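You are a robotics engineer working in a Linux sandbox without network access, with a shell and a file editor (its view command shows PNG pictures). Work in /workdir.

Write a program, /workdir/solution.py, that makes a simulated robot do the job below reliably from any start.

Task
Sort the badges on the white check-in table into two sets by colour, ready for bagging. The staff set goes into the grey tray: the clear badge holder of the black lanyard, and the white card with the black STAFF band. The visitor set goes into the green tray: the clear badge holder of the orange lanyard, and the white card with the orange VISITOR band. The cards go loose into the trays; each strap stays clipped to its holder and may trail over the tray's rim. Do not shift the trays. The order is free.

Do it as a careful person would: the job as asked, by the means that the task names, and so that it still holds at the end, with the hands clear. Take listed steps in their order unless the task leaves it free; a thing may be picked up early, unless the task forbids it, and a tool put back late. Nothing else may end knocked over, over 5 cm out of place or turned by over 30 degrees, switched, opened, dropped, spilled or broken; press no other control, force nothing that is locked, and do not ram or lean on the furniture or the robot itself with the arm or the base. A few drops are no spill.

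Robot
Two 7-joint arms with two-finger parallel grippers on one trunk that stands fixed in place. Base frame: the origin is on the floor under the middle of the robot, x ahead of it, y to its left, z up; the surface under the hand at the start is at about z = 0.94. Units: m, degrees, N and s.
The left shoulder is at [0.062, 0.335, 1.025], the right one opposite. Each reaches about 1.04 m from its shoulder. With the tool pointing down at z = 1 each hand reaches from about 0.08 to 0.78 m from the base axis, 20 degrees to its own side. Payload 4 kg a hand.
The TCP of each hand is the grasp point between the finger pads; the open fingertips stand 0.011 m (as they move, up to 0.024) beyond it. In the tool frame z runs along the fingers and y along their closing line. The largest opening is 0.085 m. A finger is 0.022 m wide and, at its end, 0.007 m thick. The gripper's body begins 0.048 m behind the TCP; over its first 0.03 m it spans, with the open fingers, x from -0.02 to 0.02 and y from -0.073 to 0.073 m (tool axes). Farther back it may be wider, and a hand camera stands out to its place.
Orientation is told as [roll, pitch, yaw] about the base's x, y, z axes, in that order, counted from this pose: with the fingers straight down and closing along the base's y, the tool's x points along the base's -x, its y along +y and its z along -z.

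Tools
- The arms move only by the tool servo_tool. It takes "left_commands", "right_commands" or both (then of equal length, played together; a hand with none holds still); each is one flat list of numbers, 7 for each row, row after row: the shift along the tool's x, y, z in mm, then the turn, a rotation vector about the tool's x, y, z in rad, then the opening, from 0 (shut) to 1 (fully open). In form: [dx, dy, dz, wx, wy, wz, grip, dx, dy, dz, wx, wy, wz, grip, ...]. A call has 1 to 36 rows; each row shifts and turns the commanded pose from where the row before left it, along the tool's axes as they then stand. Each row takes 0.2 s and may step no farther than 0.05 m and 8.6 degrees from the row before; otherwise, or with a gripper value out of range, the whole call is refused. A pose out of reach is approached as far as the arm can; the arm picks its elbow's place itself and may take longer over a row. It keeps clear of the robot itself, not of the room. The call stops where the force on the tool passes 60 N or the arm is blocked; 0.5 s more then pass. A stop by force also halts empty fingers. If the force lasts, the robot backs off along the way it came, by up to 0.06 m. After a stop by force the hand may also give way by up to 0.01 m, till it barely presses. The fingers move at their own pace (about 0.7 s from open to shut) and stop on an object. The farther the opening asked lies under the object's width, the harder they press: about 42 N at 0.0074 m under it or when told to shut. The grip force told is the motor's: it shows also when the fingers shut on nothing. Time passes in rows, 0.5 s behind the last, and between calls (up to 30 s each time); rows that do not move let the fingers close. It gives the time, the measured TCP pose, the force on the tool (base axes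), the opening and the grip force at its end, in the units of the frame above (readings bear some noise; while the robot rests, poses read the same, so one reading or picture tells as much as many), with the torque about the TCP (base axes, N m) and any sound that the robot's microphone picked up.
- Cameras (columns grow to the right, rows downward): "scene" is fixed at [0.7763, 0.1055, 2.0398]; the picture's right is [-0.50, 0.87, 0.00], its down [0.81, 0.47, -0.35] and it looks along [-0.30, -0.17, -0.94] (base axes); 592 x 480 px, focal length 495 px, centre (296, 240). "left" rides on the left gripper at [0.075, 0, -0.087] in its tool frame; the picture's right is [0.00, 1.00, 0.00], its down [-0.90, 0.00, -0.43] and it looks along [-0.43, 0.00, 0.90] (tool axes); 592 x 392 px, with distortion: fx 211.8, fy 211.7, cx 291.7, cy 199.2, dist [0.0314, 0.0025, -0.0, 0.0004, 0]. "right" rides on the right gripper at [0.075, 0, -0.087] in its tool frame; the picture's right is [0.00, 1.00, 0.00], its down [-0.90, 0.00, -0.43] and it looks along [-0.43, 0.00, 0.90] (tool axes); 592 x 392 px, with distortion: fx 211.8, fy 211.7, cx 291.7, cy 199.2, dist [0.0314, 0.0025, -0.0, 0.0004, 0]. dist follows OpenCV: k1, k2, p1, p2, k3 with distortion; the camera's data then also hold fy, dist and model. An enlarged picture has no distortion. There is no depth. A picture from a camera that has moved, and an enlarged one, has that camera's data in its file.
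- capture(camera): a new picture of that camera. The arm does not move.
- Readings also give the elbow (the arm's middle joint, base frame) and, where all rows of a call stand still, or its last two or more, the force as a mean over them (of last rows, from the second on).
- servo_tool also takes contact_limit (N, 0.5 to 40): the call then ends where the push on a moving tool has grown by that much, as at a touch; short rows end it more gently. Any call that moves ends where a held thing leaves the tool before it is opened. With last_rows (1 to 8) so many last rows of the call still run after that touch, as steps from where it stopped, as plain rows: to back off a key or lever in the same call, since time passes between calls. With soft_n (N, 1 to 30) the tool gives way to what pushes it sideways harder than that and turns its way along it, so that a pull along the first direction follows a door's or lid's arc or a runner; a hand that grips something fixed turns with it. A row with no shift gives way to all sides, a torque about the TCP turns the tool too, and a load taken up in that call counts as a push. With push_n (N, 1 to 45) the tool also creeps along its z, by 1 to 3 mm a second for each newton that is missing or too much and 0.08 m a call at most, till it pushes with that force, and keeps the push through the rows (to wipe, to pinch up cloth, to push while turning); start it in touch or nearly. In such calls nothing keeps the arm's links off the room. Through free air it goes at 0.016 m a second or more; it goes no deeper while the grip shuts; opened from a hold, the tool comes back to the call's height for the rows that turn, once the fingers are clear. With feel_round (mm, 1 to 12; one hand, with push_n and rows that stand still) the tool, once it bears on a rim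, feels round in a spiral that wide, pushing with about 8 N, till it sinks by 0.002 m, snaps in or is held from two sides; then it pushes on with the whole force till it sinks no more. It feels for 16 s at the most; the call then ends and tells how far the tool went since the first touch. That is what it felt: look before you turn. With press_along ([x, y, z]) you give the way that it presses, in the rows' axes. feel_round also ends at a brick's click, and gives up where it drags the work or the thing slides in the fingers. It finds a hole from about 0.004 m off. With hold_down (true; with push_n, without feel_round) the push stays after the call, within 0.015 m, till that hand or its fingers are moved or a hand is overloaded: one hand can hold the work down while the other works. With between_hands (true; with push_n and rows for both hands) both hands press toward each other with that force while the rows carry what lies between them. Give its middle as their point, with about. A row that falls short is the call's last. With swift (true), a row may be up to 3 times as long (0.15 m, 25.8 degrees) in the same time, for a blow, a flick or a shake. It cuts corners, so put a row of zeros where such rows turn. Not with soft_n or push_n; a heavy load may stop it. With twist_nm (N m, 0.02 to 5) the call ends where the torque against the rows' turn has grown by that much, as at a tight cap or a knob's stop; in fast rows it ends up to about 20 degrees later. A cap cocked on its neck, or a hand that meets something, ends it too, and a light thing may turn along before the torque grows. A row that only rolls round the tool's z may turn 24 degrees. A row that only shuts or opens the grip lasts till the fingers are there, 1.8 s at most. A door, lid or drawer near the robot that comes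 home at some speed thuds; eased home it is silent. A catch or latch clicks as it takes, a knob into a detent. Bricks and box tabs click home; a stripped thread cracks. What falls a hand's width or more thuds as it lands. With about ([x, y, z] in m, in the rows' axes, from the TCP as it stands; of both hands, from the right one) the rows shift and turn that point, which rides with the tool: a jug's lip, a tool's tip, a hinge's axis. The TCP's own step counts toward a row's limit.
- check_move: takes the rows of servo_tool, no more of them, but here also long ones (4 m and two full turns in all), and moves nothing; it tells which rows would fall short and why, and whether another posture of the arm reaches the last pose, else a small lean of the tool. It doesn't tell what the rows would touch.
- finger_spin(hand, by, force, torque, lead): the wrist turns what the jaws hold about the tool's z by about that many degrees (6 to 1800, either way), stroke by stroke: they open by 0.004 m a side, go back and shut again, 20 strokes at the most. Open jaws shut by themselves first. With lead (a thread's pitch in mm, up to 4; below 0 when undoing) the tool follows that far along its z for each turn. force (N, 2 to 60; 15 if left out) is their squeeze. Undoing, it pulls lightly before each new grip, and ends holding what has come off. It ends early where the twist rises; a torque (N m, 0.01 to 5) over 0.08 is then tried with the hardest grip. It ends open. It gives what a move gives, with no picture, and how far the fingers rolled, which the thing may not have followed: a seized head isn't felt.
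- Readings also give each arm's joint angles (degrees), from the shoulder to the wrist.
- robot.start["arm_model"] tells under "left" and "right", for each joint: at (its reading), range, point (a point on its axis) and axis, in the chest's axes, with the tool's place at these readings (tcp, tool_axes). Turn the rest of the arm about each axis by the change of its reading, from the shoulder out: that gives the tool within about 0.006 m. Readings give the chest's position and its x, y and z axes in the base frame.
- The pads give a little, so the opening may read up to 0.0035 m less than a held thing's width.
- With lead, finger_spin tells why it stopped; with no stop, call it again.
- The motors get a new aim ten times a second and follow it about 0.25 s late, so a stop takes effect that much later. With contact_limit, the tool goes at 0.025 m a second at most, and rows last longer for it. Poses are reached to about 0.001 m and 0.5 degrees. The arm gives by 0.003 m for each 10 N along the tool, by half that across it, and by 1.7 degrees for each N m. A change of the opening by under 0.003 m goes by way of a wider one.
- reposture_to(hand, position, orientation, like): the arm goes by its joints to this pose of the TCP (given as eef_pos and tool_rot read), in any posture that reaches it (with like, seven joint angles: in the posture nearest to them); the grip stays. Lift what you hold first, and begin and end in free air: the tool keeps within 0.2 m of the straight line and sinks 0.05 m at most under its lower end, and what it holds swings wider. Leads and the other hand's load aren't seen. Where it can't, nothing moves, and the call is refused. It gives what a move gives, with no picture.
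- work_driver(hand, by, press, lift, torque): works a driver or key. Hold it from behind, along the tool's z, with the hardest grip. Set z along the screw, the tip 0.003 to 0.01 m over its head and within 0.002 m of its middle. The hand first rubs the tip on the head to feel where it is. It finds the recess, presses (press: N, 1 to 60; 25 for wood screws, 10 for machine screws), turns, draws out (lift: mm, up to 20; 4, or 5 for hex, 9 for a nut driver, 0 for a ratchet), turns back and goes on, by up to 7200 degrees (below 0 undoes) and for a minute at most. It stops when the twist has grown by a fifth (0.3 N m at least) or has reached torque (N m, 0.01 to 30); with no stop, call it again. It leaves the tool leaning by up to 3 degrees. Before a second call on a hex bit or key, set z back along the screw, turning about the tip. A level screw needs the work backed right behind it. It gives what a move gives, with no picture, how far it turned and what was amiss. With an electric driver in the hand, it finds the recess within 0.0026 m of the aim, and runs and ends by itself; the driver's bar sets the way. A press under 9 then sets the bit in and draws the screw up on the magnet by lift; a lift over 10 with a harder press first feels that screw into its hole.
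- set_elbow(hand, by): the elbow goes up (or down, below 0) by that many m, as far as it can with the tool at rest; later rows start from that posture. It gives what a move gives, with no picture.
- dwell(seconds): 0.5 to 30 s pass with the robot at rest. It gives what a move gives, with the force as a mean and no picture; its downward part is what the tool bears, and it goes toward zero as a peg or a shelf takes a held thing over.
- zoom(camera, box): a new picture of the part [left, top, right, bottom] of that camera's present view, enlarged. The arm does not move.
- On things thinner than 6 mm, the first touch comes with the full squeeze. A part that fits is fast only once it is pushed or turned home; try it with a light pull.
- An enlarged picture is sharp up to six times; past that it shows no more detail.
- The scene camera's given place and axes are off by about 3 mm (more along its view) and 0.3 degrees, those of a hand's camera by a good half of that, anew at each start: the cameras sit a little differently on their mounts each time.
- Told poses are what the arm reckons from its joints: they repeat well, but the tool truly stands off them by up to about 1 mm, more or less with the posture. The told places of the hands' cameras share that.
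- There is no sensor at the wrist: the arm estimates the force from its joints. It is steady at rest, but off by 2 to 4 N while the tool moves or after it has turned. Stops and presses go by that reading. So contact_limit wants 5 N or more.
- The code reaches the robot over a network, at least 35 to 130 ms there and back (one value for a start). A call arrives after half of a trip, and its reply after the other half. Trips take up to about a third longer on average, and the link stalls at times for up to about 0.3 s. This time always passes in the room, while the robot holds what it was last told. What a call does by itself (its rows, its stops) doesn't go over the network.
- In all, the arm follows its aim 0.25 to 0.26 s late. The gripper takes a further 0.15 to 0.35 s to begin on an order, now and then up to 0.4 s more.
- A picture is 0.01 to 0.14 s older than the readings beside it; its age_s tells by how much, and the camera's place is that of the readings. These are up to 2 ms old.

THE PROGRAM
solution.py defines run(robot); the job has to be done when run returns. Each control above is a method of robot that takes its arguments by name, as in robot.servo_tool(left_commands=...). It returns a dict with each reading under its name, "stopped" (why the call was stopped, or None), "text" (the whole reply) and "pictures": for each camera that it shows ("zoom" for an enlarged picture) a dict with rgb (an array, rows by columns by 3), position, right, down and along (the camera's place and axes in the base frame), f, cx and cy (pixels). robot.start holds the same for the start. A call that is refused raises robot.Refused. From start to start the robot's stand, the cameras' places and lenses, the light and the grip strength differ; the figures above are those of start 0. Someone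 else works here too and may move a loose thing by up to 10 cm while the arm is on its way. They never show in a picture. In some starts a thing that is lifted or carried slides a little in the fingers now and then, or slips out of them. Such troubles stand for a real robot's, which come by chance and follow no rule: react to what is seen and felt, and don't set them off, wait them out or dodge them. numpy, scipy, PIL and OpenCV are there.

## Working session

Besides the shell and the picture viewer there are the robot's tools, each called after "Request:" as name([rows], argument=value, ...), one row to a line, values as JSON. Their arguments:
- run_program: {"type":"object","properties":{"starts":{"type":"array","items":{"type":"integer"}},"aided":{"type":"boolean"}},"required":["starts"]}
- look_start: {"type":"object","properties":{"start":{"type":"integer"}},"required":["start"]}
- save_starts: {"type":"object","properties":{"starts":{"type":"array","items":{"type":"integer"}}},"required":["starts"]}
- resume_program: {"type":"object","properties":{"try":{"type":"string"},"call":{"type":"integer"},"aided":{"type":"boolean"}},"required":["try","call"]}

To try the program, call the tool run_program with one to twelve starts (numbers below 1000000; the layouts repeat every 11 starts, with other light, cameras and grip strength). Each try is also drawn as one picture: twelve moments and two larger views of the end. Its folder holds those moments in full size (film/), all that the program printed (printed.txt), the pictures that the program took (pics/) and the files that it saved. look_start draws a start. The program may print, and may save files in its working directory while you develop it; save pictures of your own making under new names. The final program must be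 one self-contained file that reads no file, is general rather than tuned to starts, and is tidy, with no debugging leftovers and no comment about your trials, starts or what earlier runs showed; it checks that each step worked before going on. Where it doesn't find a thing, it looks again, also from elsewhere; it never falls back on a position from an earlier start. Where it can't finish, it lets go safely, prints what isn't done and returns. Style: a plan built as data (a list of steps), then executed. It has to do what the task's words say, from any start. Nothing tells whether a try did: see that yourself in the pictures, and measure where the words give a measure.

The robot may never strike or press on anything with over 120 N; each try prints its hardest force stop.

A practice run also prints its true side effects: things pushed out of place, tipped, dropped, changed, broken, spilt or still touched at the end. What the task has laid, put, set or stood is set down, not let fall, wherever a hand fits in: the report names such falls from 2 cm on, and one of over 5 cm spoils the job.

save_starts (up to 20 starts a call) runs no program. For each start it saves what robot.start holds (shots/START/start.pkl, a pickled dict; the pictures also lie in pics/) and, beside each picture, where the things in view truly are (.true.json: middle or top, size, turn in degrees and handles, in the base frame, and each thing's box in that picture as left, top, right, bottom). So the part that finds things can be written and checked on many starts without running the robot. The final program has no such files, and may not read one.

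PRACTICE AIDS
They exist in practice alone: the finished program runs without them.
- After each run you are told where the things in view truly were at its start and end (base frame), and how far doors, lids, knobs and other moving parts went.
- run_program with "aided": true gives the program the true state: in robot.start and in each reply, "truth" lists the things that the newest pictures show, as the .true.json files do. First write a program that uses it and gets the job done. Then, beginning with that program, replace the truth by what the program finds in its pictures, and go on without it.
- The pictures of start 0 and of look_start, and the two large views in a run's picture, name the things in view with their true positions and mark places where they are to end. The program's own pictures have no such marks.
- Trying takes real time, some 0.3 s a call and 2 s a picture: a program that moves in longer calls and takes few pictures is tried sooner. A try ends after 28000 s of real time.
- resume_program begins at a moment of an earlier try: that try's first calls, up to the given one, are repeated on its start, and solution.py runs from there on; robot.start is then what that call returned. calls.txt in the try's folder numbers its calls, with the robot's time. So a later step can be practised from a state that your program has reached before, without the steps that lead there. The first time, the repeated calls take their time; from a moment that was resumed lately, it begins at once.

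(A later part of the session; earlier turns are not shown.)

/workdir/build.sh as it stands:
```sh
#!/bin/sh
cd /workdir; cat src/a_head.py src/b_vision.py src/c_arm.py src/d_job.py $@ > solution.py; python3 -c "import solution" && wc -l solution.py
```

```bash
cd /workdir && cat src/c_arm.py
```

```text
# ---------------------------------------------------------------- arms

DOWN = np.diag([-1.0, 1.0, -1.0])
FULL_OPENING = 0.085
FULL_SQUEEZE = 0.0074
FINGER_HALF = 0.011
WRIST_TO_TCP = 0.31
EASY_REACH, FULL_REACH = (0.29, 0.68), (0.265, 0.722)
EASY_TWIST, FULL_TWIST = 135, 165
REST_POSTURE = [-50, 5, 0, 80, 0, 95, 0]
MOST_ROWS = 36


def tip_reach(opening):
    """How far the fingertips stand beyond the TCP."""
    return np.interp(opening, [0, 0.054, 0.072, FULL_OPENING], [0.024, 0.0202, 0.016, 0.011])


class Pose:
    """A tool pose. The camera's side faces the heading, and the fingers slant that way by the pitch."""

    def __init__(self, position, heading, pitch):
        self.position, self.heading, self.pitch = np.array(position, float), heading, pitch
        self.rotation = Rotation.from_euler("yz", [pitch, heading + 180], degrees=True).as_matrix() @ DOWN

    def at_height(self, z):
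        return Pose([*self.position[:2], z], self.heading, self.pitch)

    def hand_points(self, opening):
        """Points on the outside of the fingers and of the gripper's body."""
        z = np.arange(tip_reach(opening), -0.16, -0.005)
        x = np.interp(z, [-0.085, -0.075, -0.04, -0.02], [0.042, 0.02, 0.02, FINGER_HALF])
        y = np.interp(z, [-0.1, -0.078, -0.04, -0.015, 0], [0.042, 0.073, 0.073, opening / 2 + 0.012, opening / 2 + 0.007])
        ring = [np.c_[a * x, b * y, z] for a, b in product((-1, 1), (-1, 0, 1))]
        return self.position + np.vstack(ring) @ self.rotation.T


class Arm:
    def __init__(self, robot, name):
        self.robot, self.name, self.side = robot, name, 1 if name == "left" else -1
        self.shoulder = np.add(robot.start["chest position"], [0.062, 0.335 * self.side, 0])
        self.reply, self.opening, self.parked = robot.start, FULL_OPENING, False
        self.strength, self.least_force = None, None

    def read(self, reading):
        return self.reply[f"{self.name}_{reading}"]

    @property
    def rotation(self):
        return Rotation.from_euler("xyz", self.read("tool_rot"), degrees=True).as_matrix() @ DOWN

    @property
    def pose(self):
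        front = self.rotation[:, 0]
        return Pose(self.read("eef_pos"), bearing(front), np.degrees(np.arcsin(front[2])))

    def wrist(self, pose):
        return pose.position - WRIST_TO_TCP * pose.rotation[:, 2] - self.shoulder

    def twist(self, pose):
        """About how far the last joint is turned from the middle of its range."""
        return wrap(pose.heading - bearing(self.wrist(pose)))

    def within_reach(self, pose):
        """The pose, drawn in toward the shoulder if the arm would be stretched out for it."""
        x, y, z = self.wrist(pose)
        excess = np.hypot(x, y) - np.sqrt(max(EASY_REACH[1] ** 2 - z ** 2, 0))
        return Pose(pose.position - max(excess, 0) * np.r_[unit(bearing([x, y])), 0], pose.heading, pose.pitch)

    def along(self, way, step, turn):
        """Poses along a way, turning so that the last joint never passes its stop."""
        for start, end in zip(way, way[1:]):
            first, last = (np.r_[pose.position, bearing(self.wrist(pose)) + self.twist(pose), pose.pitch]
                           for pose in (start, end))
            change = last - first
            count = int(np.ceil(max(np.linalg.norm(change[:3]) / step, np.abs(change[3:]).sum() / turn, 1)))
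            for values in np.linspace(first, last, count + 1)[1:]:
                yield Pose(values[:3], *values[3:])

    def rows(self, way, step, turn=7.5):
        rows, position, rotation = [], self.pose.position, self.rotation
        for pose in self.along([self.pose, *way], step, turn):
            rows.append([*1000 * rotation.T @ (pose.position - position),
                         *Rotation.from_matrix(rotation.T @ pose.rotation).as_rotvec()])
            position, rotation = pose.position, pose.rotation
        return rows

    def commands(self, rows):
        return {f"{self.name}_commands": [float(value) for row in rows for value in (*row, self.opening / FULL_OPENING)]}

    def play(self, rows, **options):
        """Gives the reason if the rows were stopped."""
        self.parked = False
        for first in range(0, len(rows), MOST_ROWS):
            self.reply = self.robot.servo_tool(**self.commands(rows[first:first + MOST_ROWS]), **options)
            if self.reply["stopped"]:
                return self.reply["stopped"]
        return None

    def strain(self, way):
        """How near a way takes the arm to its limits: 0 when it is at ease, 1 when it reaches them."""
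        poses = list(self.along([way[0], *way], 0.05, 20))
        reach = np.interp([np.linalg.norm(self.wrist(pose)) for pose in poses], sorted(EASY_REACH + FULL_REACH), [1, 0, 0, 1])
        return max(reach.max(), ramp(max(abs(self.twist(pose)) for pose in poses), EASY_TWIST, FULL_TWIST))

    def can_follow(self, way):
        if self.strain(way) >= 1:
            return False
        answer = self.robot.check_move(**self.commands(self.rows(way, 0.15, 45)[:MOST_ROWS]))
        return f"{self.name} hand would fall short" not in answer

    def move(self, *way, step=0.04):
        stopped = self.play(self.rows(way, step))
        if stopped or np.linalg.norm(self.pose.position - way[-1].position) > 0.008:
            raise Setback(stopped or f"the {self.name} hand fell short")

    def lower(self, pose, past=0.001):
        """Goes gently down to a pose, or so far past it, until it touches; gives how far above it ended."""
        for _ in range(2):
            if np.linalg.norm(self.pose.position - pose.position) > 0.012:
                self.play(self.rows([pose.at_height(pose.position[2] + 0.008)], 0.005), contact_limit=8)
            self.play(self.rows([pose.at_height(pose.position[2] - past)], 0.002), contact_limit=6)
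            if self.pose.position[2] < pose.position[2] + 0.003:
                break
        return self.pose.position[2] - pose.position[2]

    def pressing(self, push):
        return {"push_n": push, "press_along": (-self.rotation[2]).tolist()} if push else {}

    def glide(self, pose, push=None):
        """Moves the empty hand. Pressed fingertips feel like a hold, so a stop for its loss is passed over."""
        for _ in range(5):
            stopped = self.play([[0] * 6] * (6 if push else 0) + self.rows([pose], 0.008, 6), **self.pressing(push))
            if "left the tool" not in (stopped or ""):
                break
        return stopped

    def wipe(self, way, push):
        """Follows a way along the surface that the fingertips touch; gives the reason if it was stopped."""
        return next(filter(None, (self.glide(pose.at_height(self.pose.position[2]), push) for pose in way)), None)

    def lift(self, height):
        self.glide(self.pose.at_height(self.pose.position[2] + height))

    def set_jaws(self, opening, push=None):
        """With a push, the fingertips stay pressed on the surface while they move."""
        self.opening = float(np.clip(opening, 0, FULL_OPENING))
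        for _ in range(2):
            if not self.play(np.zeros((9 if push else 5, 6)), **self.pressing(push)):
                break

    def squeeze(self, widths, force, push=None):
        """Closes with about this force on a thing that has one of these widths."""
        self.least_force = force / 4
        for width in widths:
            self.set_jaws(width - FULL_SQUEEZE * min(1, force / self.strength), push)
            if self.read("gripper_force") > force / 2:
                break

    def holds(self, kind):
        return (self.opening < self.read("width") < 2 * HALF_SIZE[kind][1] + 0.004
                and self.read("gripper_force") > self.least_force)

    def measure_strength(self):
        self.opening = 0
        self.play(np.zeros((8, 6)))
        self.strength = max(self.read("gripper_force"), 8)
        self.set_jaws(FULL_OPENING)

    def park(self):
        """Takes the hand up and out to the side, clear of the scene camera's view."""
        if self.parked:
            return
        rest = Pose([0.28, 0.61 * self.side, 1.15], 50 * self.side, 0)
        clear = self.pose.at_height(max(self.pose.position[2], RIM_Z + 0.035))
        self.play(self.rows([clear, self.within_reach(clear.at_height(1.13))], 0.025))
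        for _ in range(2):
            try:
                self.reply = self.robot.reposture_to(hand=self.name, position=rest.position.tolist(),
                                                     orientation=[0, 0, wrap(rest.heading + 180)], like=REST_POSTURE)
                break
            except self.robot.Refused:
                self.play(self.rows([Pose([0.45, 0.3 * self.side, 1.15], 0, 0), rest], 0.04))
        self.parked = True
```

```bash
cd /workdir && sed -n 1,260p src/d_job.py
```

```text
# ---------------------------------------------------------------- grips and ways

SURVEY_AREA = lattice(0.12, 1.06, -0.56, 0.56, 0.02)
LOOKOUTS = ((0.23, 10), (0.35, 25), (0.5, 25), (0.62, 35))
APPROACH_Z = TABLE_Z + 0.14
HOVER_Z = TABLE_Z + 0.07
CARRY_Z = TABLE_Z + 0.033
CROSSING_Z = {"card": RIM_Z + 0.015, "holder": RIM_Z + 0.04}
RUN_IN = 0.03
PITCHES = (25, 20, 30, 17, 35, 38)
OPENING = {"card": 0.066, "holder": FULL_OPENING}
HELD_WIDTHS = {"card": (0.0526,), "holder": (0.072, 0.0685, 0.065)}
TIP_FORCES = {"card": (3.6, 3.0, 4.2, 3.4), "holder": (13, 10)}
EDGE_FORCE = 10
TURNING_INSET = 0.066
Touch = namedtuple("Touch", "spread force ahead")
WIDE_TOUCH, NARROW_TOUCH = Touch(0.06, 16, 0), Touch(0.02, 8, 0.015)
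EDGE_INSET, EDGE_BEHIND, EDGE_DEPTH = 0.015, 0.036, 0.006
EDGE_HOLD, TIP_HOLDS = (EDGE_BEHIND, EDGE_DEPTH), [(0, 0), (0.02, 0), (-0.02, 0)]
HOLDS = {"card": [EDGE_HOLD, *TIP_HOLDS], "holder": TIP_HOLDS}
SLOTS = {"lengthwise": {"card": (0.069, 0), "holder": (-0.031, 0)},
         "crosswise": {"card": (0.01, 0.038), "holder": (0.015, -0.034)}}


GripPlan = namedtuple("GripPlan", "rank effort grip frame way")


class Grip(namedtuple("Grip", "arm kind pitch behind depth")):
    """Fingers on a thing's long sides, their low corners so far behind its middle and so deep under it."""

    def pose(self, frame, z):
        """The tool's pose with the thing at this frame and the low corners at height z."""
        reach, (cos, sin) = tip_reach(2 * HALF_SIZE[self.kind][1]), unit(self.pitch)
        xy = frame.to_base([FINGER_HALF * cos - reach * sin - self.behind, 0])
        return Pose([*xy, z + reach * cos + FINGER_HALF * sin], frame.yaw, self.pitch)

    @property
    def held_at(self):
        """The frame of the thing in the fingers, as the arm stands now."""
        here = Frame(self.arm.pose.position[:2], self.arm.pose.heading)
        return here.moved(-here.to_local(self.pose(here, TABLE_Z).position[:2])[0])

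    def run_in(self, frame):
        """Where the way down to a place begins."""
        return self.pose(frame.moved(-RUN_IN), CROSSING_Z[self.kind])

    def set_down(self, frame, z):
        """Gives the gap that is left. A holder's hanging hook is first tipped over, or it would prop it up."""
        if self.kind == "card":
            return self.arm.lower(self.pose(frame, z))
        for ahead in (0.013, 0.023):
            tipping = [self.pose(frame.moved(-RUN_IN), z + 0.031), self.pose(frame.moved(ahead), z + 0.021)]
            if self.arm.play(self.arm.rows(tipping, 0.005), contact_limit=10):
                return self.arm.pose.position[2] - self.pose(frame, z).position[2]
            gap = self.arm.lower(self.pose(frame, z))
            if gap < 0.007:
                break
        return gap


class Stroke(namedtuple("Stroke", "grip touch turn places")):
    """Fingertips press on a card and slide it from place to place; the hand's heading is so turned from the card's."""

    def pose(self, card, z=TABLE_Z):
        return self.grip.pose(card.moved(turn=self.turn).moved(self.touch.ahead), z)


class Slide(namedtuple("Slide", "card spot roundabout flip grip")):
    """A card's way to a spot at the table's edge: straight, or first along the edge and then toward it."""

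    @property
    def route(self):
        """The card's places until it is turned, which is left until just before the spot."""
        insets = [self.spot.to_local(self.card.xy)[0]] * self.roundabout + [TURNING_INSET]
        return [self.card] + [Frame(self.spot.moved(inset).xy, self.card.yaw) for inset in insets]

    @property
    def strokes(self):
        """A card that juts out is first pushed in, so that no fingertip ever presses it beyond the edge."""
        card, spot, route, strokes = self.card, self.spot, self.route, []
        turned, out = (spot.moved(inset, turn=self.flip) for inset in (TURNING_INSET, EDGE_INSET))
        if spot.to_local(card.to_base(corners("card")))[:, 0].min() < 0.01:
            strokes, route = [Stroke(self.grip, NARROW_TOUCH, spot.yaw - card.yaw, route)], route[-1:]
        return strokes + [Stroke(self.grip, WIDE_TOUCH, 90, route + [turned]),
                          Stroke(self.grip, NARROW_TOUCH, self.flip, [turned, out])]


class Berth:
    """A thing's place in a tray, entered from the side that faces the arm."""

    def __init__(self, tray, grip):
        outward = bearing(tray.xy - grip.arm.shoulder[:2])
        turn = min((0, 90, 180, 270), key=lambda turn: abs(wrap(tray.yaw + turn - outward)))
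        crosswise = turn % 180 != 0
        self.grip, self.tray = grip, tray.moved(turn=turn)
        self.half = HALF_SIZE["tray"][::-1] if crosswise else HALF_SIZE["tray"]
        self.offset = SLOTS["crosswise" if crosswise else "lengthwise"][grip.kind]

    @property
    def slot(self):
        return self.tray.moved(*self.offset)

    @property
    def gate(self):
        """Where the thing is still just short of the near wall."""
        return self.tray.moved(-self.half[0] - HALF_SIZE[self.grip.kind][0] - 0.025, self.offset[1])

    def way_from(self, frame, trays):
        """The way to the gate; it keeps low while no tray is near."""
        grip, high, foot = self.grip, CROSSING_Z[self.grip.kind], self.gate.moved(-0.05)
        line = np.linspace(frame.xy, foot.xy, 30)
        if all(tray.outside("tray", line).min() > 0.095 for tray in trays):
            return [grip.pose(frame, CARRY_Z), grip.pose(foot, CARRY_Z), grip.pose(self.gate, high)]
        return [grip.pose(frame, high), grip.pose(self.gate, high)]


# ---------------------------------------------------------------- what is where

class Table:
    """The places of the trays, the table's near edge and the items, as last seen."""

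    def __init__(self, robot, arms):
        self.robot, self.arms = robot, arms
        self.scene, self.edge, self.trays, self.items = None, None, {}, {}
        self.delivered, self.last_held = set(), {}

    def capture(self, camera, rows=None):
        picture = self.robot.capture(camera=camera)["pictures"][camera]
        return View({**picture, "rgb": picture["rgb"][:rows]})

    def things_in(self, camera, whole):
        """Searches a camera's view in enlarged, overlapping tiles."""
        size = np.array(whole.channels.shape[1::-1])
        tiles = np.clip(np.round(whole.pixels(SURVEY_AREA, TABLE_Z) / size * 4), 1, 3)
        wanted = whole.sample(SURVEY_AREA, TABLE_Z)[..., SEEN] > 0.99
        if self.edge:
            wanted &= self.edge.to_local(SURVEY_AREA)[..., 0] > -0.01
        things = []
        for tile in np.unique(tiles[wanted], axis=0):
            box = [int(end) for end in (*size * (tile - 1) / 4, *size * (tile + 1) / 4)]
            view = View(self.robot.zoom(camera=camera, box=box)["pictures"]["zoom"], whole.table)
            view.expose_like(whole, SURVEY_AREA)
            for kind in SCORES:
                things += find_things(view, kind, SURVEY_AREA[wanted & (tiles == tile).all(-1)])
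        return distinct(things)

    def identify(self, thing):
        """Goes by colour, except in a tray that has been served: its wall may hide a strap."""
        for item in self.delivered:
            if item.kind == thing.kind == "holder" and self.trays[item.tray].outside("tray", thing.frame.xy) < 0:
                return item
        colour = "orange" if thing.orangeness > 0 else "black"
        return next(item for item in ITEMS if (item.kind, item.colour) == (thing.kind, colour))

    def survey(self, item):
        """Looks with the scene camera, then with the hands until the item, the trays and the edge are found."""
        self.scene, self.items = self.capture("scene"), {}
        self.edge = find_edge(self.scene, Frame([0.3, 0], 0), 0.2, 0.4) or self.edge
        self.note_trays(self.scene)
        self.note_items(self.things_in("scene", self.scene))
        if item in self.last_held:
            self.look_closely(item, *self.last_held[item])
        for arm in self.arms:
            self.look_around(item, arm)

    def look_closely(self, item, grip, place):
        for back in (0.03, 0, 0.06):
            if item in self.items:
                break
            grip.arm.opening = FULL_OPENING
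            grip.arm.move(*(grip.arm.within_reach(grip.pose(place.moved(-back), z)) for z in (APPROACH_Z, HOVER_Z)))
            area = place.to_base(lattice(-0.08, 0.04, -0.04, 0.04, 0.02)).reshape(-1, 2)
            self.note_items(find_things(self.capture(grip.arm.name), item.kind, area, least=LIKELY))
        grip.arm.park()

    def look_around(self, item, arm):
        for x, pitch in LOOKOUTS:
            if item in self.items and self.edge and len(self.trays) == 2:
                break
            arm.move(Pose([x, 0.2 * arm.side, TABLE_Z + 0.29], 0, pitch))
            view = self.capture(arm.name, ROWS_ABOVE_FINGERS)
            self.edge = self.edge or find_edge(view, Frame([0.3, view.eye[1]], 0), 0.15, 0.25)
            self.note_trays(view)
            self.note_items(self.things_in(arm.name, view))
        arm.park()

    def note_trays(self, view):
        for colour in {item.tray for item in ITEMS}:
            tray = find_tray(view, colour)
            if tray:
                self.trays[colour] = tray

    def note_items(self, things):
        for thing in things:
            self.items.setdefault(self.identify(thing), thing.frame)

    def in_tray(self, item):
        return (item in self.items and item.tray in self.trays
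                and self.trays[item.tray].outside("tray", self.items[item].to_base(corners(item.kind))).max() < 0.002)

    def well_inside(self, frame):
        """The frame, moved in from the table's edge if it is near that."""
        return Frame(frame.xy + self.edge.axes[0] * max(TURNING_INSET - self.edge.to_local(frame.xy)[0], 0), frame.yaw)

    def clear_of_trays(self, pose, kind):
        """Whether the low part of the open hand keeps to one side of every tray's walls."""
        hand = pose.hand_points(OPENING[kind])
        gaps = [tray.outside("tray", hand[hand[:, 2] < RIM_Z + 0.005, :2]) for tray in self.trays.values()]
        return all(gap.min() > 0.01 or gap.max() < -0.01 for gap in gaps)

    def has_room(self, grip, frame):
        """Whether the fingers land where this grip needs them and the hand stays off the trays."""
        tips = frame.to_base([[-grip.behind, side * OPENING[grip.kind] / 2] for side in (-1, 1)])
        inmost = self.edge.to_local(tips)[:, 0].max()
        return (inmost < -0.013 if grip.depth else inmost > 0.02) and self.clear_of_trays(grip.pose(frame, TABLE_Z), grip.kind)

    def slide_cost(self, item, slide):
        """Grows with the length of a card's way and with straps in it; infinite if it is barred."""
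        card, turning = slide.card, slide.spot.moved(TURNING_INSET)
        line = np.vstack([np.linspace(a.xy, b.xy, 12) for a, b in zip(slide.route, slide.route[1:])])
        places = [Frame(xy, card.yaw) for xy in line] + [turning.moved(turn=turn) for turn in (0, 45, 90, 135)]
        swept = np.vstack([place.to_base(1.1 * face("card")) for place in places + [slide.spot.moved(EDGE_INSET)]])
        ahead = (card.outside("card", swept) > 0.006) & (self.edge.to_local(swept)[..., 0] > 0.01)
        solids = [(other.kind, place) for other, place in self.items.items() if other != item]
        solids += [("tray", tray) for tray in self.trays.values()]
        if any((place.outside(kind, swept[ahead]) < 0.008).any() for kind, place in solids):
            return np.inf
        colour = self.scene.sample(swept, TABLE_Z)
        cluttered = ((colour[..., LIGHT] < -0.7) | is_orange(colour) | (colour[..., SEEN] < 0.99))[ahead]
        return np.linalg.norm(np.diff(line, axis=0), axis=1).sum() / 0.2 + 2 * cluttered.any() + cluttered.sum() / 50


# ---------------------------------------------------------------- the steps

class Job:
    """The steps of the plan. Each one checks its outcome and raises Setback if that is amiss."""

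    def __init__(self, robot):
        self.arms = [Arm(robot, "left"), Arm(robot, "right")]
        self.table = Table(robot, self.arms)
        self.grip, self.berth, self.refuge = None, None, None
        self.fresh, self.done, self.setbacks = False, set(), Counter()

    def perform(self, action, item):
        try:
            action(self, item)
        except self.table.robot.Refused as refusal:
            raise Setback(str(refusal)) from refusal

    def prepare(self, _):
        for arm in self.arms:
            arm.measure_strength()
            arm.park()

    def locate(self, item):
        if not self.fresh or item not in self.table.items:
            self.park()
            self.table.survey(item)
        self.fresh = self.table.in_tray(item) or (item in self.done and item not in self.table.items)
        if self.fresh:
```

```bash
cd /workdir && sed -n 260,500p src/d_job.py; cat dev/shuffle.py dev/harness.py
```

```text
        if self.fresh:
            self.done.add(item)
            return
        self.done.discard(item)
        if item not in self.table.items or item.tray not in self.table.trays or not self.table.edge:
            raise Setback("it, its tray or the table's edge is nowhere to be seen", weight=2, postpone=True)

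    def slide_to_edge(self, item):
        """Turns a card square to the edge and draws it out over it; without a way there it stays where it is."""
        if self.setbacks[item] >= MOST_SETBACKS - 2 or self.can_take_at_edge(item, self.table.items[item]):
            return
        slide = next(self.slides_for(item), None)
        if not slide:
            if self.setbacks[item] < 2 and not any(other.kind == "card" for other in self.done):
                raise Setback("it has no free way to the table's edge yet", postpone=True)
            return
        grip, spot = slide.grip, slide.spot
        grip.arm.opening = OPENING["card"]
        grip.arm.move(grip.pose(spot, APPROACH_Z), grip.pose(spot.moved(-0.02), HOVER_Z + 0.02))
        spot = find_edge(self.table.capture(grip.arm.name), spot, 0.025, 0.1)
        if not spot or abs(wrap(spot.yaw - self.table.edge.yaw)) > 4:
            raise Setback("the hand's camera does not show the table's edge")
        self.table.edge = spot
        for stroke in slide._replace(spot=spot).strokes:
            self.push(stroke)
            self.table.items[item] = stroke.places[-1]

    def pick_up(self, item):
        for plan in self.ranked_plans(item, self.table.items[item], HOLDS[item.kind]):
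            arm = plan.grip.arm
            if arm.parked or not arm.can_follow(plan.way):
                self.park()
                if not arm.can_follow(plan.way):
                    continue
                arm.move(plan.grip.pose(plan.frame, APPROACH_Z))
            self.take(item, plan.grip, plan.frame)
            return
        raise Setback("no hand has the room and the reach to take it to its tray")

    def carry(self, item):
        """Brings the item over its place; just before the tray, both cameras check how that stands."""
        grip, table, tray = self.grip, self.table, None
        for _ in range(4):
            table.note_trays(table.capture("scene"))
            if tray and np.linalg.norm(table.trays[item.tray].xy - tray.xy) < 0.012:
                break
            tray = table.trays[item.tray]
            self.convey(*Berth(tray, grip).way_from(grip.held_at, table.trays.values()))
        else:
            raise Setback("its tray does not stay where it was seen")
        tray = find_tray_near(table.capture(grip.arm.name, ROWS_ABOVE_FINGERS), item.tray, tray) or tray
        table.trays[item.tray], self.berth = tray, Berth(tray, grip)
        self.convey(grip.run_in(self.berth.slot))

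    def lay_down(self, item):
        if self.grip.set_down(self.berth.slot, FLOOR_Z) > 0.02:
            raise Setback("the hand was stopped above the tray's floor")
        self.release(item)
        self.table.delivered.add(item)

    def confirm(self, item):
        grip, slot = self.berth.grip, self.berth.slot
        grip.arm.move(grip.run_in(slot), step=0.02)
        frame = find_near(self.table.capture(grip.arm.name), item.kind, slot)
        self.table.items = {item: frame} if frame else {}
        if not self.table.in_tray(item):
            raise Setback("it does not show where it was laid")
        self.done.add(item)

    def withdraw(self, item):
        """Sets down whatever is still held and takes the hands clear."""
        self.fresh = False
        if self.grip:
            grip, arm = self.grip, self.grip.arm
            above = grip.run_in(self.refuge)
            if arm.holds(grip.kind) and not arm.play(arm.rows([arm.pose.at_height(above.position[2]), above], 0.02)):
                grip.set_down(self.refuge, TABLE_Z)
            self.release(item)
        self.park()

    # choosing how to go about it

    def ranked_plans(self, item, frame, holds):
        """The grips that have room at an item and the reach to its tray, best first."""
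        plans, trays = [], self.table.trays
        arms = sorted(self.arms, key=lambda arm: np.linalg.norm(arm.shoulder[:2] - trays[item.tray].xy))
        for arm, turn, pitch, (behind, depth) in product(arms, (0, 180), PITCHES, holds):
            grip, end = Grip(arm, item.kind, pitch, behind, depth), frame.moved(turn=turn)
            if self.table.has_room(grip, end):
                berth = Berth(trays[item.tray], grip)
                way = [grip.pose(end, HOVER_Z), grip.pose(end, TABLE_Z - 0.01),
                       *berth.way_from(end, trays.values()), grip.run_in(berth.slot)]
                strain, hook_ahead = arm.strain(way), item.kind == "holder" and turn != 0
                if strain < 1:
                    rank = (-depth, hook_ahead, abs(behind), arms.index(arm), strain + PITCHES.index(pitch) / 20)
                    plans.append(GripPlan(rank, strain + 2 * arms.index(arm), grip, end, way))
        return sorted(plans, key=lambda plan: plan.rank)

    def can_take_at_edge(self, item, card):
        return any(plan.grip.arm.can_follow(plan.way) for plan in self.ranked_plans(item, card, [EDGE_HOLD]))

    def slides_for(self, item):
        """Slides of a card to a spot at the edge from which it can be taken to its tray, best first."""
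        edge, card, options = self.table.edge, self.table.items[item], []
        for shift, roundabout in product(np.arange(-0.3, 0.31, 0.025), (False, True)):
            slide = Slide(card, edge.moved(v=edge.to_local(card.xy)[1] + shift), roundabout, None, None)
            cost = self.table.slide_cost(item, slide) + roundabout / 4
            if cost < np.inf:
                plans = self.ranked_plans(item, slide.spot.moved(EDGE_INSET - 0.005), [EDGE_HOLD])
                options += [(cost + plan.effort, slide, plan) for plan in plans[:1]]
        for _, slide, plan in sorted(options, key=lambda option: option[0]):
            if plan.grip.arm.can_follow(plan.way):
                yield from self.hands_for(slide, plan.grip.arm)

    def hands_for(self, outline, taker):
        """Fills in the hands and their headings that can carry out a slide, best first."""
        options = []
        for arm, pitch, turn, flip in product(self.arms, (0, 15, 30), (0, 180), (0, 180)):
            grip = Grip(arm, "card", pitch, 0 if pitch else FINGER_HALF, 0)
            slide = outline._replace(card=outline.card.moved(turn=turn), flip=flip, grip=grip)
            way = [pose for stroke in slide.strokes
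                   for pose in (stroke.pose(stroke.places[0], HOVER_Z), *map(stroke.pose, stroke.places))]
            if self.table.clear_of_trays(way[1], "card"):
                winding = np.abs(np.diff([0, *map(arm.twist, way)])).sum() / 360
                options.append((arm.strain(way) + (arm is not taker) + pitch / 100 + winding, slide, way))
        for _, slide, way in sorted(options, key=lambda option: option[0]):
            if slide.grip.arm.can_follow(way):
                yield slide

    # parts that several steps share

    def park(self):
        for arm in self.arms:
            arm.park()

    def aim(self, grip, pose_at, frame):
        """Looks at a thing from above, if need be again from higher up; gives its exact frame."""
        arm, hover = grip.arm, pose_at(frame, HOVER_Z)
        arm.opening = OPENING[grip.kind]
        for pose in (hover, arm.within_reach(Pose(hover.position + [0, 0, 0.04], hover.heading + 20, hover.pitch))):
            arm.move(pose)
            seen = find_near(self.table.capture(arm.name), grip.kind, frame)
            if seen:
                return seen
        raise Setback("it is no longer where it was seen")

    def descend(self, grip, pose):
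        """Lowers the fingers on to the table at a pose, or for a deep grip past its edge."""
        arm, z = grip.arm, pose.position[2]
        in_the_open = all(tray.outside("tray", pose.position[:2]) > 0.1 for tray in self.table.trays.values())
        arm.move(*(pose.at_height(z + rise) for rise in ((0.03, 0.01) if in_the_open else (0.07,))), step=0.015)
        gap = arm.lower(pose.at_height(z - grip.depth), past=0.001 if grip.depth else 0.012)
        if gap > (0.003 if grip.depth else 0.008):
            raise Setback("the fingers met something on their way down")

    def push(self, stroke):
        arm, card = stroke.grip.arm, self.aim(stroke.grip, stroke.pose, stroke.places[0])
        arm.opening = stroke.touch.spread
        self.descend(stroke.grip, stroke.pose(card))
        stopped = arm.wipe([stroke.pose(place) for place in stroke.places[1:]], stroke.touch.force)
        arm.lift(0.025)
        if stopped:
            raise Setback(stopped)

    def take(self, item, grip, frame):
        """Aims with the hand's camera, grips and lifts a little."""
        arm, kind = grip.arm, grip.kind
        for force in (EDGE_FORCE,) if grip.depth else TIP_FORCES[kind]:
            frame = self.aim(grip, grip.pose, frame)
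            self.descend(grip, grip.pose(frame, TABLE_Z))
            self.grip, self.refuge = grip, self.table.well_inside(frame)
            arm.squeeze(HELD_WIDTHS[kind], force, push=None if grip.depth else 7)
            if not arm.play(arm.rows([grip.pose(frame, TABLE_Z + 0.012)], 0.002)) and arm.holds(kind):
                return
            self.release(item)
        raise Setback("the fingers got no hold of it")

    def convey(self, *way, step=0.025):
        self.grip.arm.move(*way, step=step)
        if not self.grip.arm.holds(self.grip.kind):
            raise Setback("it slipped from the fingers")

    def release(self, item):
        grip, self.grip = self.grip, None
        self.table.last_held[item] = grip, grip.held_at
        grip.arm.set_jaws(OPENING[item.kind] - 0.002)
        grip.arm.lift(0.02)


# ---------------------------------------------------------------- the plan

MOST_SETBACKS = 8
Step = namedtuple("Step", "action item")
ROUTINES = {
    "card": (Job.locate, Job.slide_to_edge, Job.pick_up, Job.carry, Job.lay_down, Job.confirm),
    "holder": (Job.locate, Job.pick_up, Job.carry, Job.lay_down, Job.confirm),
}


def steps_for(item):
    return [Step(action, item) for action in ROUTINES[item.kind]]


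def build_plan():
    """The cards go first, before any strap trails across them. The second round checks and mends."""
    sorting = [step for item in ITEMS for step in steps_for(item)]
    return [Step(Job.prepare, None), *sorting, *sorting, Step(Job.withdraw, None)]


def replanned(plan, item, postpone):
    """The rest of a plan with an item begun anew, either at once or after the next one."""
    rest = list(dropwhile(lambda step: step.item == item, plan))
    place = len(steps_for(rest[0].item)) if postpone and rest[0].item else 0
    return rest[:place] + steps_for(item) + rest[place:]


def run(robot):
    job, plan = Job(robot), build_plan()
    while plan:
        action, item = plan.pop(0)
        if job.setbacks[item] >= MOST_SETBACKS or (item in job.done and action is not Job.locate):
            continue
        try:
            job.perform(action, item)
        except Setback as setback:
            print(f"{item.name if item else 'arms'}, {action.__name__}: {setback}")
            job.withdraw(item)
            if item:
                job.setbacks[item] += setback.weight
                plan = replanned(plan, item, setback.postpone)
    for item in ITEMS:
        if item not in job.done:
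            print(f"Not done: the {item.name} is not in the {item.tray} tray.")


_plain = run
def run(robot):
    rng = np.random.default_rng(int(np.asarray(robot.start['pictures']['scene']['rgb']).sum()) + 2)
    job = Job(robot); job.prepare(None); t = job.table; t.survey(ITEMS[0])
    for item in [ITEMS[1], ITEMS[0], ITEMS[2], ITEMS[3]]:
        old = t.items[item]
        for _ in range(200):
            f = Frame(old.xy + unit(rng.uniform(0, 360)) * rng.uniform(0.06, 0.1), old.yaw + rng.uniform(-35, 35))
            pts = np.vstack([Frame(xy, f.yaw).to_base(1.15 * face(item.kind)) for xy in np.linspace(old.xy, f.xy, 5)[1:]])
            if (t.edge.to_local(f.xy)[0] > 0.04 and all(p.outside(o.kind, pts).min() > 0.005 for o, p in t.items.items() if o != item)
                    and not is_orange(t.scene.sample(f.to_base(face(item.kind)), TABLE_Z)).any()
                    and not is_black(t.scene.sample(f.to_base(0.7 * face(item.kind)), TABLE_Z)).any()):
                break
        else:
            continue
        try:
            if item.kind == 'card':
                grip = Grip(job.arms[item == ITEMS[0]], 'card', 0, FINGER_HALF, 0)
                grip.arm.move(grip.pose(Frame(old.xy, 0), APPROACH_Z))
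                job.push(Stroke(grip, WIDE_TOUCH, 90, [old, Frame(f.xy, old.yaw), f]))
            else:
                job.pick_up(item); grip = job.grip
                job.convey(grip.pose(grip.held_at, CARRY_Z), grip.pose(f.moved(-RUN_IN), CARRY_Z)); grip.set_down(f, TABLE_Z); job.release(item)
        except Setback as e: print('shuffle', e)
        job.withdraw(item); t.items[item] = f
        print('moved', item.name[-14:], np.round(f.xy, 3), round(f.yaw))
    _plain(robot)


_run = run
def run(robot):
    import time, sys
    log = open('log.txt', 'w')
    def say(*a): print(*a, file=log, flush=True)
    def show(v):
        if isinstance(v, Frame): return f"F({v.xy[0]:.4f},{v.xy[1]:.4f},{v.yaw:.1f})"
        if isinstance(v, Thing): return f"{v.kind}{show(v.frame)} s{v.score:.2f} k{v.scale:.2f} o{v.orangeness:.2f}"
        if isinstance(v, list): return ' | '.join(map(show, v))
        return str(v)
    def spy(f):
        def g(*a, **k):
            r = f(*a, **k)
            if f.__name__ == 'find_things' and 'least' not in k: return r
            say('     ', f.__name__, [show(x) for x in a if isinstance(x, (Frame, str))], '->', show(r)); return r
        return g
    for n in ('find_near', 'find_things', 'find_tray', 'find_edge', 'find_tray_near'): globals()[n] = spy(globals()[n])
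    Table.things_in = spy(Table.things_in)
    class Proxy:
        n = 0
        def __getattr__(s, name):
            f = getattr(robot, name)
            if name in ('start', 'Refused'): return f
            def call(**k):
                r = f(**k); s.n += 1
                fr, names = sys._getframe(1), []
                while fr and fr.f_code.co_name != 'run': names.append(fr.f_code.co_name); fr = fr.f_back
                tag = f"{s.n} " + '>'.join(n for n in names[::-1] if n != 'play')
                h = k.get('hand') or ('left' if 'left_commands' in k else 'right')
                if name in ('servo_tool', 'reposture_to'):
                    say(tag, h[0], f"t{r['time']} p{r[h+'_eef_pos']} r{r[h+'_tool_rot']} F{r[h+'_contact_force']} w{r[h+'_width']} g{r[h+'_gripper_force']} q{np.round(r[h+'_joint angles']).astype(int).tolist()}", (r['stopped'] or '')[:110])
                elif name == 'check_move': say(tag, h[0], str(r.get(h + ' hand would fall short', 'ok'))[:200])
                elif name == 'capture': say(tag, k['camera'], [(t['name'][:6], t['centre'], t['yaw'], t['tilt']) for t in r.get('truth', []) if any(w in t['name'] for w in ('card', 'holder', 'tray'))] or '')
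                return r
            return call
    _run(Proxy()); say('cpu', time.process_time())
```

```bash
cd /workdir && ./build.sh dev/shuffle.py dev/harness.py && cat dev/sum.py && ls runs | tail -5
```

```text
1164 solution.py
import sys, re, glob
for d in sorted(glob.glob(f'/workdir/runs/{sys.argv[1]}_*'), key=lambda d: int(d.split('start')[-1])):
    L = open(d + '/log.txt').read().splitlines()
    walls = [l.split('-> ')[1] for l in L if 'find_tray_near' in l]
    miss = sum('find_near' in l and l.endswith('None') for l in L)
    edge_miss = sum('find_edge' in l and l.endswith('None') for l in L)
    lost = [l.split()[0] + ':' + l.split()[1] for l in L if 'left the tool' in l and 'glide' not in l]
    sweeps = sum('survey>move' in l for l in L)
    tips = sum(bool(re.search(r'>set_down [lr] ', l)) for l in L)
    j4 = min(int(m.group(1).split(',')[3]) for l in L for m in [re.search(r' q\[([^\]]*)\]', l)] if m)
    print(d.split('_')[-1], ' '.join(walls), '| miss', miss, 'edge_miss', edge_miss, 'sweeps', sweeps, 'tips', tips, 'j4', j4, lost, L[-1][:9])
027_start36
027_start37
027_start38
027_start40
027_start41
```

Request:
run_program(starts=[37,38,41], aided=true)

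```text
start 37: the program ran to its end; ended at 477 s after 258 calls; force stops 0; side effects: none; picture: runs/028_start37/film.png
truly, at the start (base frame, m): long black lanyard's badge holder middle [0.475, -0.34, 0.942], turned -81.0 degrees; packed tray middle [0.77, -0.22, 0.965], turned 0.0 degrees; orange lanyard's badge holder middle [0.235, -0.08, 0.942], turned -180.0 degrees; returns tray middle [0.68, 0.12, 0.965], turned -90.0 degrees; access card middle [0.29, 0.05, 0.94], turned -90.0 degrees; access card middle [0.29, 0.17, 0.94], turned -90.0 degrees; orange lanyard middle [0.288, -0.189, 0.945], its own corners [[0.291, -0.144, 0.941], [0.31, -0.138, 0.943], [0.292, -0.144, 0.943], [0.31, -0.137, 0.941]], 76% lying open; tape crimp middle [0.296, -0.126, 0.943], turned to 8.8 degrees (shut -170.0, open 170.0); swivel ring middle [0.289, -0.108, 0.944], turned to -0.0 degrees (shut 0.0, open 360.0); snap hook middle [0.283, -0.088, 0.943], turned to -71.0 degrees (shut -76.0, open 75.0); tape crimp middle [0.469, -0.247, 0.942], turned to -5.9 degrees (shut -170.0, open 170.0); swivel ring middle [0.469, -0.266, 0.943], turned to -0.0 degrees (shut 0.0, open 360.0); snap hook middle [0.468, -0.287, 0.943], turned to -9.3 degrees (shut -75.0, open 75.0); long black lanyard middle [0.576, -0.138, 0.943], its own corners [[0.479, -0.231, 0.941], [0.479, -0.231, 0.943], [0.459, -0.231, 0.943], [0.459, -0.231, 0.941]], 61% lying open
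truly, at the end (base frame, m): long black lanyard's badge holder middle [0.781, -0.256, 0.945], turned 0.0 degrees; packed tray middle [0.77, -0.22, 0.965], turned 0.0 degrees; orange lanyard's badge holder middle [0.649, 0.12, 0.945], turned 0.0 degrees; returns tray middle [0.681, 0.12, 0.965], turned -90.0 degrees; access card middle [0.783, -0.181, 0.943], turned -2.0 degrees; access card middle [0.749, 0.12, 0.944], turned 0.0 degrees
truly, parts that move: tape crimp turns from -170 (shut) to 170 (open) degrees: 8.8 at the start, 8.8 to 8.8 on the way, 8.8 at the end; swivel ring turns from 0 (shut) to 360 (open) degrees: -0 at the start, -0 to -0 on the way, -0 at the end; snap hook turns from -76 (shut) to 75 (open) degrees: -71 at the start, -71 to -71 on the way, -71 at the end; tape crimp turns from -170 (shut) to 170 (open) degrees: -5.9 at the start, -5.9 to -5.9 on the way, -5.9 at the end; swivel ring turns from 0 (shut) to 360 (open) degrees: -0 at the start, -0 to -0 on the way, -0 at the end; snap hook turns from -75 (shut) to 75 (open) degrees: -9.3 at the start, -9.3 to -9.3 on the way, -9.3 at the end; snap hook turns from -75 (shut) to 75 (open) degrees: -9.3 at the start, -32.9 to 10.8 on the way, -4.1 at the end; swivel ring turns from 0 (shut) to 360 (open) degrees: -0 at the start, -189.4 to 51.2 on the way, -177.5 at the end
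moved VISITOR card [0.37  0.188] -79
moved STAFF card [0.254 0.134] -70
moved  black lanyard [ 0.382 -0.335] -78
moved orange lanyard [ 0.286 -0.027] -158

start 38: the program ran to its end; ended at 619 s after 377 calls; force stops 0; side effects: none; picture: runs/028_start38/film.png
truly, at the start (base frame, m): long black lanyard's badge holder middle [0.575, -0.24, 0.942], turned -81.0 degrees; packed tray middle [0.87, -0.12, 0.965], turned 0.0 degrees; orange lanyard's badge holder middle [0.335, 0.02, 0.942], turned -180.0 degrees; returns tray middle [0.78, 0.22, 0.965], turned -90.0 degrees; access card middle [0.39, 0.15, 0.94], turned -90.0 degrees; access card middle [0.39, 0.27, 0.94], turned -90.0 degrees; snap hook middle [0.383, 0.012, 0.943], turned to -71.0 degrees (shut -76.0, open 75.0); swivel ring middle [0.389, -0.008, 0.944], turned to -0.0 degrees (shut 0.0, open 360.0); tape crimp middle [0.396, -0.026, 0.943], turned to 8.8 degrees (shut -170.0, open 170.0); orange lanyard middle [0.388, -0.089, 0.945], its own corners [[0.391, -0.044, 0.941], [0.41, -0.038, 0.943], [0.392, -0.044, 0.943], [0.41, -0.038, 0.941]], 76% lying open
truly, at the end (base frame, m): long black lanyard's badge holder middle [0.886, -0.158, 0.945], turned -3.0 degrees; packed tray middle [0.87, -0.12, 0.965], turned 0.0 degrees; orange lanyard's badge holder middle [0.75, 0.22, 0.945], turned 1.0 degrees; returns tray middle [0.78, 0.22, 0.965], turned -90.0 degrees; access card middle [0.883, -0.086, 0.943], turned -1.0 degrees; access card middle [0.848, 0.221, 0.944], turned 180.0 degrees
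truly, parts that move: snap hook turns from -76 (shut) to 75 (open) degrees: -71 at the start, -75.9 to -59 on the way, -75.9 at the end; swivel ring turns from 0 (shut) to 360 (open) degrees: -0 at the start, -64.5 to 2.7 on the way, 0 at the end; tape crimp turns from -170 (shut) to 170 (open) degrees: 8.8 at the start, -78.8 to 48.6 on the way, -13.6 at the end; tape crimp turns from -170 (shut) to 170 (open) degrees: 8.8 at the start, 8.8 to 8.8 on the way, 8.8 at the end; tape crimp turns from -170 (shut) to 170 (open) degrees: -5.9 at the start, -5.9 to -5.9 on the way, -5.9 at the end; snap hook turns from -76 (shut) to 75 (open) degrees: -71 at the start, -71 to -70.6 on the way, -70.6 at the end; snap hook turns from -75 (shut) to 75 (open) degrees: -9.3 at the start, -9.3 to -8.6 on the way, -8.6 at the end; tape crimp turns from -170 (shut) to 170 (open) degrees: -5.9 at the start, -5.9 to -5.9 on the way, -5.9 at the end
moved VISITOR card [0.436 0.343] -112
moved STAFF card [0.462 0.182] -86
moved  black lanyard [ 0.493 -0.234] -88
moved orange lanyard [0.399 0.074] -178
STAFF card, slide_to_edge: stopped in row 12 (right hand): the arm was blocked (hand on something outside); the commanded pose is now the measured one
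holder of the black lanyard, pick_up: the right hand fell short
holder of the black lanyard, pick_up: the right hand fell short
holder of the black lanyard, pick_up: the right hand fell short

start 41: the program ran to its end; ended at 454 s after 250 calls; force stops 0; side effects: none; picture: runs/028_start41/film.png
truly, at the start (base frame, m): long black lanyard's badge holder middle [0.576, -0.24, 0.942], turned -81.0 degrees; packed tray middle [0.87, -0.12, 0.965], turned 0.0 degrees; orange lanyard's badge holder middle [0.335, 0.02, 0.942], turned -180.0 degrees; returns tray middle [0.78, 0.22, 0.965], turned -90.0 degrees; access card middle [0.39, 0.15, 0.94], turned -90.0 degrees; access card middle [0.39, 0.27, 0.94], turned -90.0 degrees; orange lanyard middle [0.388, -0.089, 0.945], its own corners [[0.391, -0.044, 0.941], [0.41, -0.038, 0.943], [0.392, -0.044, 0.943], [0.41, -0.037, 0.941]], 76% lying open; tape crimp middle [0.396, -0.026, 0.943], turned to 8.8 degrees (shut -170.0, open 170.0); swivel ring middle [0.389, -0.008, 0.944], turned to -0.0 degrees (shut 0.0, open 360.0); snap hook middle [0.383, 0.012, 0.943], turned to -71.0 degrees (shut -76.0, open 75.0); tape crimp middle [0.569, -0.147, 0.942], turned to -5.9 degrees (shut -170.0, open 170.0); swivel ring middle [0.569, -0.166, 0.943], turned to -0.0 degrees (shut 0.0, open 360.0); snap hook middle [0.569, -0.187, 0.943], turned to -9.3 degrees (shut -75.0, open 75.0); long black lanyard middle [0.676, -0.038, 0.943], its own corners [[0.579, -0.131, 0.941], [0.579, -0.131, 0.943], [0.559, -0.131, 0.943], [0.559, -0.131, 0.941]], 61% lying open
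truly, at the end (base frame, m): long black lanyard's badge holder middle [0.887, -0.155, 0.945], turned 0.0 degrees; packed tray middle [0.87, -0.12, 0.965], turned 0.0 degrees; orange lanyard's badge holder middle [0.751, 0.219, 0.945], turned -1.0 degrees; returns tray middle [0.781, 0.22, 0.966], turned -90.0 degrees; access card middle [0.882, -0.084, 0.943], turned -1.0 degrees; access card middle [0.849, 0.223, 0.944], turned 3.0 degrees
truly, parts that move: tape crimp turns from -170 (shut) to 170 (open) degrees: 8.8 at the start, 8.5 to 8.8 on the way, 8.5 at the end; swivel ring turns from 0 (shut) to 360 (open) degrees: -0 at the start, -0 to -0 on the way, -0 at the end; snap hook turns from -76 (shut) to 75 (open) degrees: -71 at the start, -71 to -71 on the way, -71 at the end; tape crimp turns from -170 (shut) to 170 (open) degrees: -5.9 at the start, -5.9 to -5.9 on the way, -5.9 at the end; swivel ring turns from 0 (shut) to 360 (open) degrees: -0 at the start, -0 to -0 on the way, -0 at the end; snap hook turns from -75 (shut) to 75 (open) degrees: -9.3 at the start, -9.3 to -9.3 on the way, -9.3 at the end; snap hook turns from -76 (shut) to 75 (open) degrees: -71 at the start, -75.9 to -71 on the way, -75.9 at the end; swivel ring turns from 0 (shut) to 360 (open) degrees: -0 at the start, -51 to 85.1 on the way, -0 at the end
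moved VISITOR card [0.478 0.3  ] -63
moved STAFF card [0.452 0.127] -63
moved  black lanyard [ 0.502 -0.294] -99
moved orange lanyard [0.351 0.083] -174
```

```bash
cd /workdir && grep -n "blocked" runs/028_start38/log.txt | cut -c1-400; n=$(grep -n "blocked" runs/028_start38/log.txt | head -1 | cut -d: -f1); sed -n "$((n-14)),$((n+4))p" runs/028_start38/log.txt | cut -c1-330
```

```text
105:106 perform>slide_to_edge>push>wipe><genexpr>>glide r t219.3 p[0.3622, 0.1712, 0.9678] r[-0.7, 15.2, 171.1] F[0.5, 1.6, -0.1] w0.0204 g0.5 q[-89, -48, -121, 68, -28, 73, -49] stopped in row 12 (right hand): the arm was blocked (hand on something outside); the commanded pose is now the
94 perform>slide_to_edge>push>aim>capture right [('long b', [0.494, -0.233, 0.942], -89.0, 0), ('packed', [0.87, -0.12, 0.965], 0.0, 0), ('orange', [0.399, 0.075, 0.942], -179.0, 0), ('return', [0.78, 0.22, 0.965], -90.0, 0), ('access', [0.461, 0.184, 0.94], -85.0, 0), ('access', [0.43, 0.34, 0.94], -107.0, 0)]
      find_near ['card', 'F(0.4589,0.1777,-85.3)'] -> F(0.4621,0.1832,-85.6)
95 perform>slide_to_edge>push>descend>move r t194.2 p[0.4679, 0.1834, 0.9734] r[-0.3, 15.5, -175.8] F[-0.6, 0.1, -1.8] w0.0603 g0.1 q[-107, -49, -134, 55, -25, 73, -34] 
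96 perform>slide_to_edge>push>descend>lower r t196.5 p[0.4679, 0.184, 0.9629] r[0.1, 15.2, -175.7] F[-0.7, 0.5, 3.0] w0.0603 g0.4 q[-107, -50, -134, 56, -25, 73, -34] stopped in row 8 (right hand): the force on the tool changed by as much as was asked; the commanded pose now l
97 perform>slide_to_edge>push>wipe><genexpr>>glide r t200.8 p[0.378, 0.1791, 0.9613] r[-0.8, 15.9, -175.5] F[6.1, 0.0, 15.7] w0.062 g4.7 q[-93, -45, -129, 71, -25, 66, -37] 
98 perform>slide_to_edge>push>wipe><genexpr>>glide r t205.5 p[0.3639, 0.1849, 0.9602] r[-0.8, 14.8, -90.8] F[1.1, 1.8, 16.9] w0.0636 g5.5 q[-114, -36, -156, 76, -28, 62, 54] 
99 perform>slide_to_edge>push>lift>glide r t206.9 p[0.3625, 0.1826, 0.9644] r[-0.2, 14.1, -90.7] F[1.0, -0.8, 0.4] w0.0596 g0.0 q[-111, -37, -151, 75, -30, 64, 55] stopped in row 4 (right hand): the held thing left the tool; the commanded pose is now the measured one
100 perform>slide_to_edge>push>lift>glide r t208.1 p[0.3639, 0.1842, 0.9852] r[0.0, 14.5, -90.6] F[0.8, 0.1, 0.4] w0.0596 g0.1 q[-111, -36, -150, 73, -30, 67, 54] 
101 perform>slide_to_edge>push>aim>move r t211.2 p[0.3884, 0.1777, 1.0315] r[-0.4, 15.1, 179.4] F[-1.3, -0.4, 0.1] w0.0668 g0.0 q[-94, -46, -121, 58, -29, 82, -40] 
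102 perform>slide_to_edge>push>aim>capture right [('long b', [0.494, -0.233, 0.942], -89.0, 0), ('packed', [0.87, -0.12, 0.965], 0.0, 0), ('orange', [0.399, 0.075, 0.942], -179.0, 0), ('return', [0.78, 0.22, 0.965], -90.0, 0), ('access', [0.364, 0.172, 0.94], -18.0, 0), ('access', [0.43, 0.34, 0.94], -107.0, 0)]
      find_near ['card', 'F(0.3676,0.1780,-0.2)'] -> F(0.3647,0.1715,-18.5)
103 perform>slide_to_edge>push>descend>move r t213.5 p[0.3837, 0.1652, 0.9728] r[0.5, 14.9, 161.7] F[0.0, 0.2, -0.1] w0.0204 g0.0 q[-93, -51, -119, 62, -30, 80, -57] 
104 perform>slide_to_edge>push>descend>lower r t215.2 p[0.3839, 0.1656, 0.9681] r[0.0, 15.0, 161.5] F[-1.8, -1.4, 2.6] w0.0204 g0.0 q[-92, -51, -119, 63, -30, 79, -56] stopped in row 5 (right hand): the force on the tool changed by as much as was asked; the commanded pose now l
105 perform>slide_to_edge>push>descend>lower r t216.5 p[0.384, 0.1657, 0.968] r[0.0, 15.0, 161.5] F[1.1, 0.5, 0.1] w0.0204 g0.1 q[-92, -51, -119, 63, -31, 79, -56] stopped in row 4 (right hand): the force on the tool changed by as much as was asked; the commanded pose now l
106 perform>slide_to_edge>push>wipe><genexpr>>glide r t219.3 p[0.3622, 0.1712, 0.9678] r[-0.7, 15.2, 171.1] F[0.5, 1.6, -0.1] w0.0204 g0.5 q[-89, -48, -121, 68, -28, 73, -49] stopped in row 12 (right hand): the arm was blocked (hand on something outside); the commanded pose is now the
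107 perform>slide_to_edge>push>lift>glide r t220.7 p[0.3631, 0.1716, 0.9929] r[-0.3, 15.0, 171.2] F[1.6, 1.7, -3.2] w0.0204 g0.0 q[-90, -47, -120, 65, -28, 77, -49] 
108 withdraw>park>park r t222.8 p[0.355, 0.1554, 1.1302] r[0.3, 15.2, 170.9] F[1.9, 2.0, -3.8] w0.0204 g0.1 q[-94, -42, -119, 45, -25, 99, -51] 
109 withdraw>park>park r t228.9 p[0.2804, -0.6101, 1.15] r[-0.2, 0.2, 130.2] F[2.2, 1.1, -2.6] w0.0204 g0.1 q[-52, 6, 0, 82, 0, 93, 2] 
110 perform>locate>survey>capture scene [('long b', [0.494, -0.233, 0.942], -89.0, 0), ('packed', [0.87, -0.12, 0.965], 0.0, 0), ('orange', [0.399, 0.075, 0.942], -179.0, 0), ('return', [0.78, 0.22, 0.965], -90.0, 0), ('access', [0.34, 0.176, 0.94], -11.0, 0), ('access', [0.43, 0.34, 0.94], -107.0, 0)]
```

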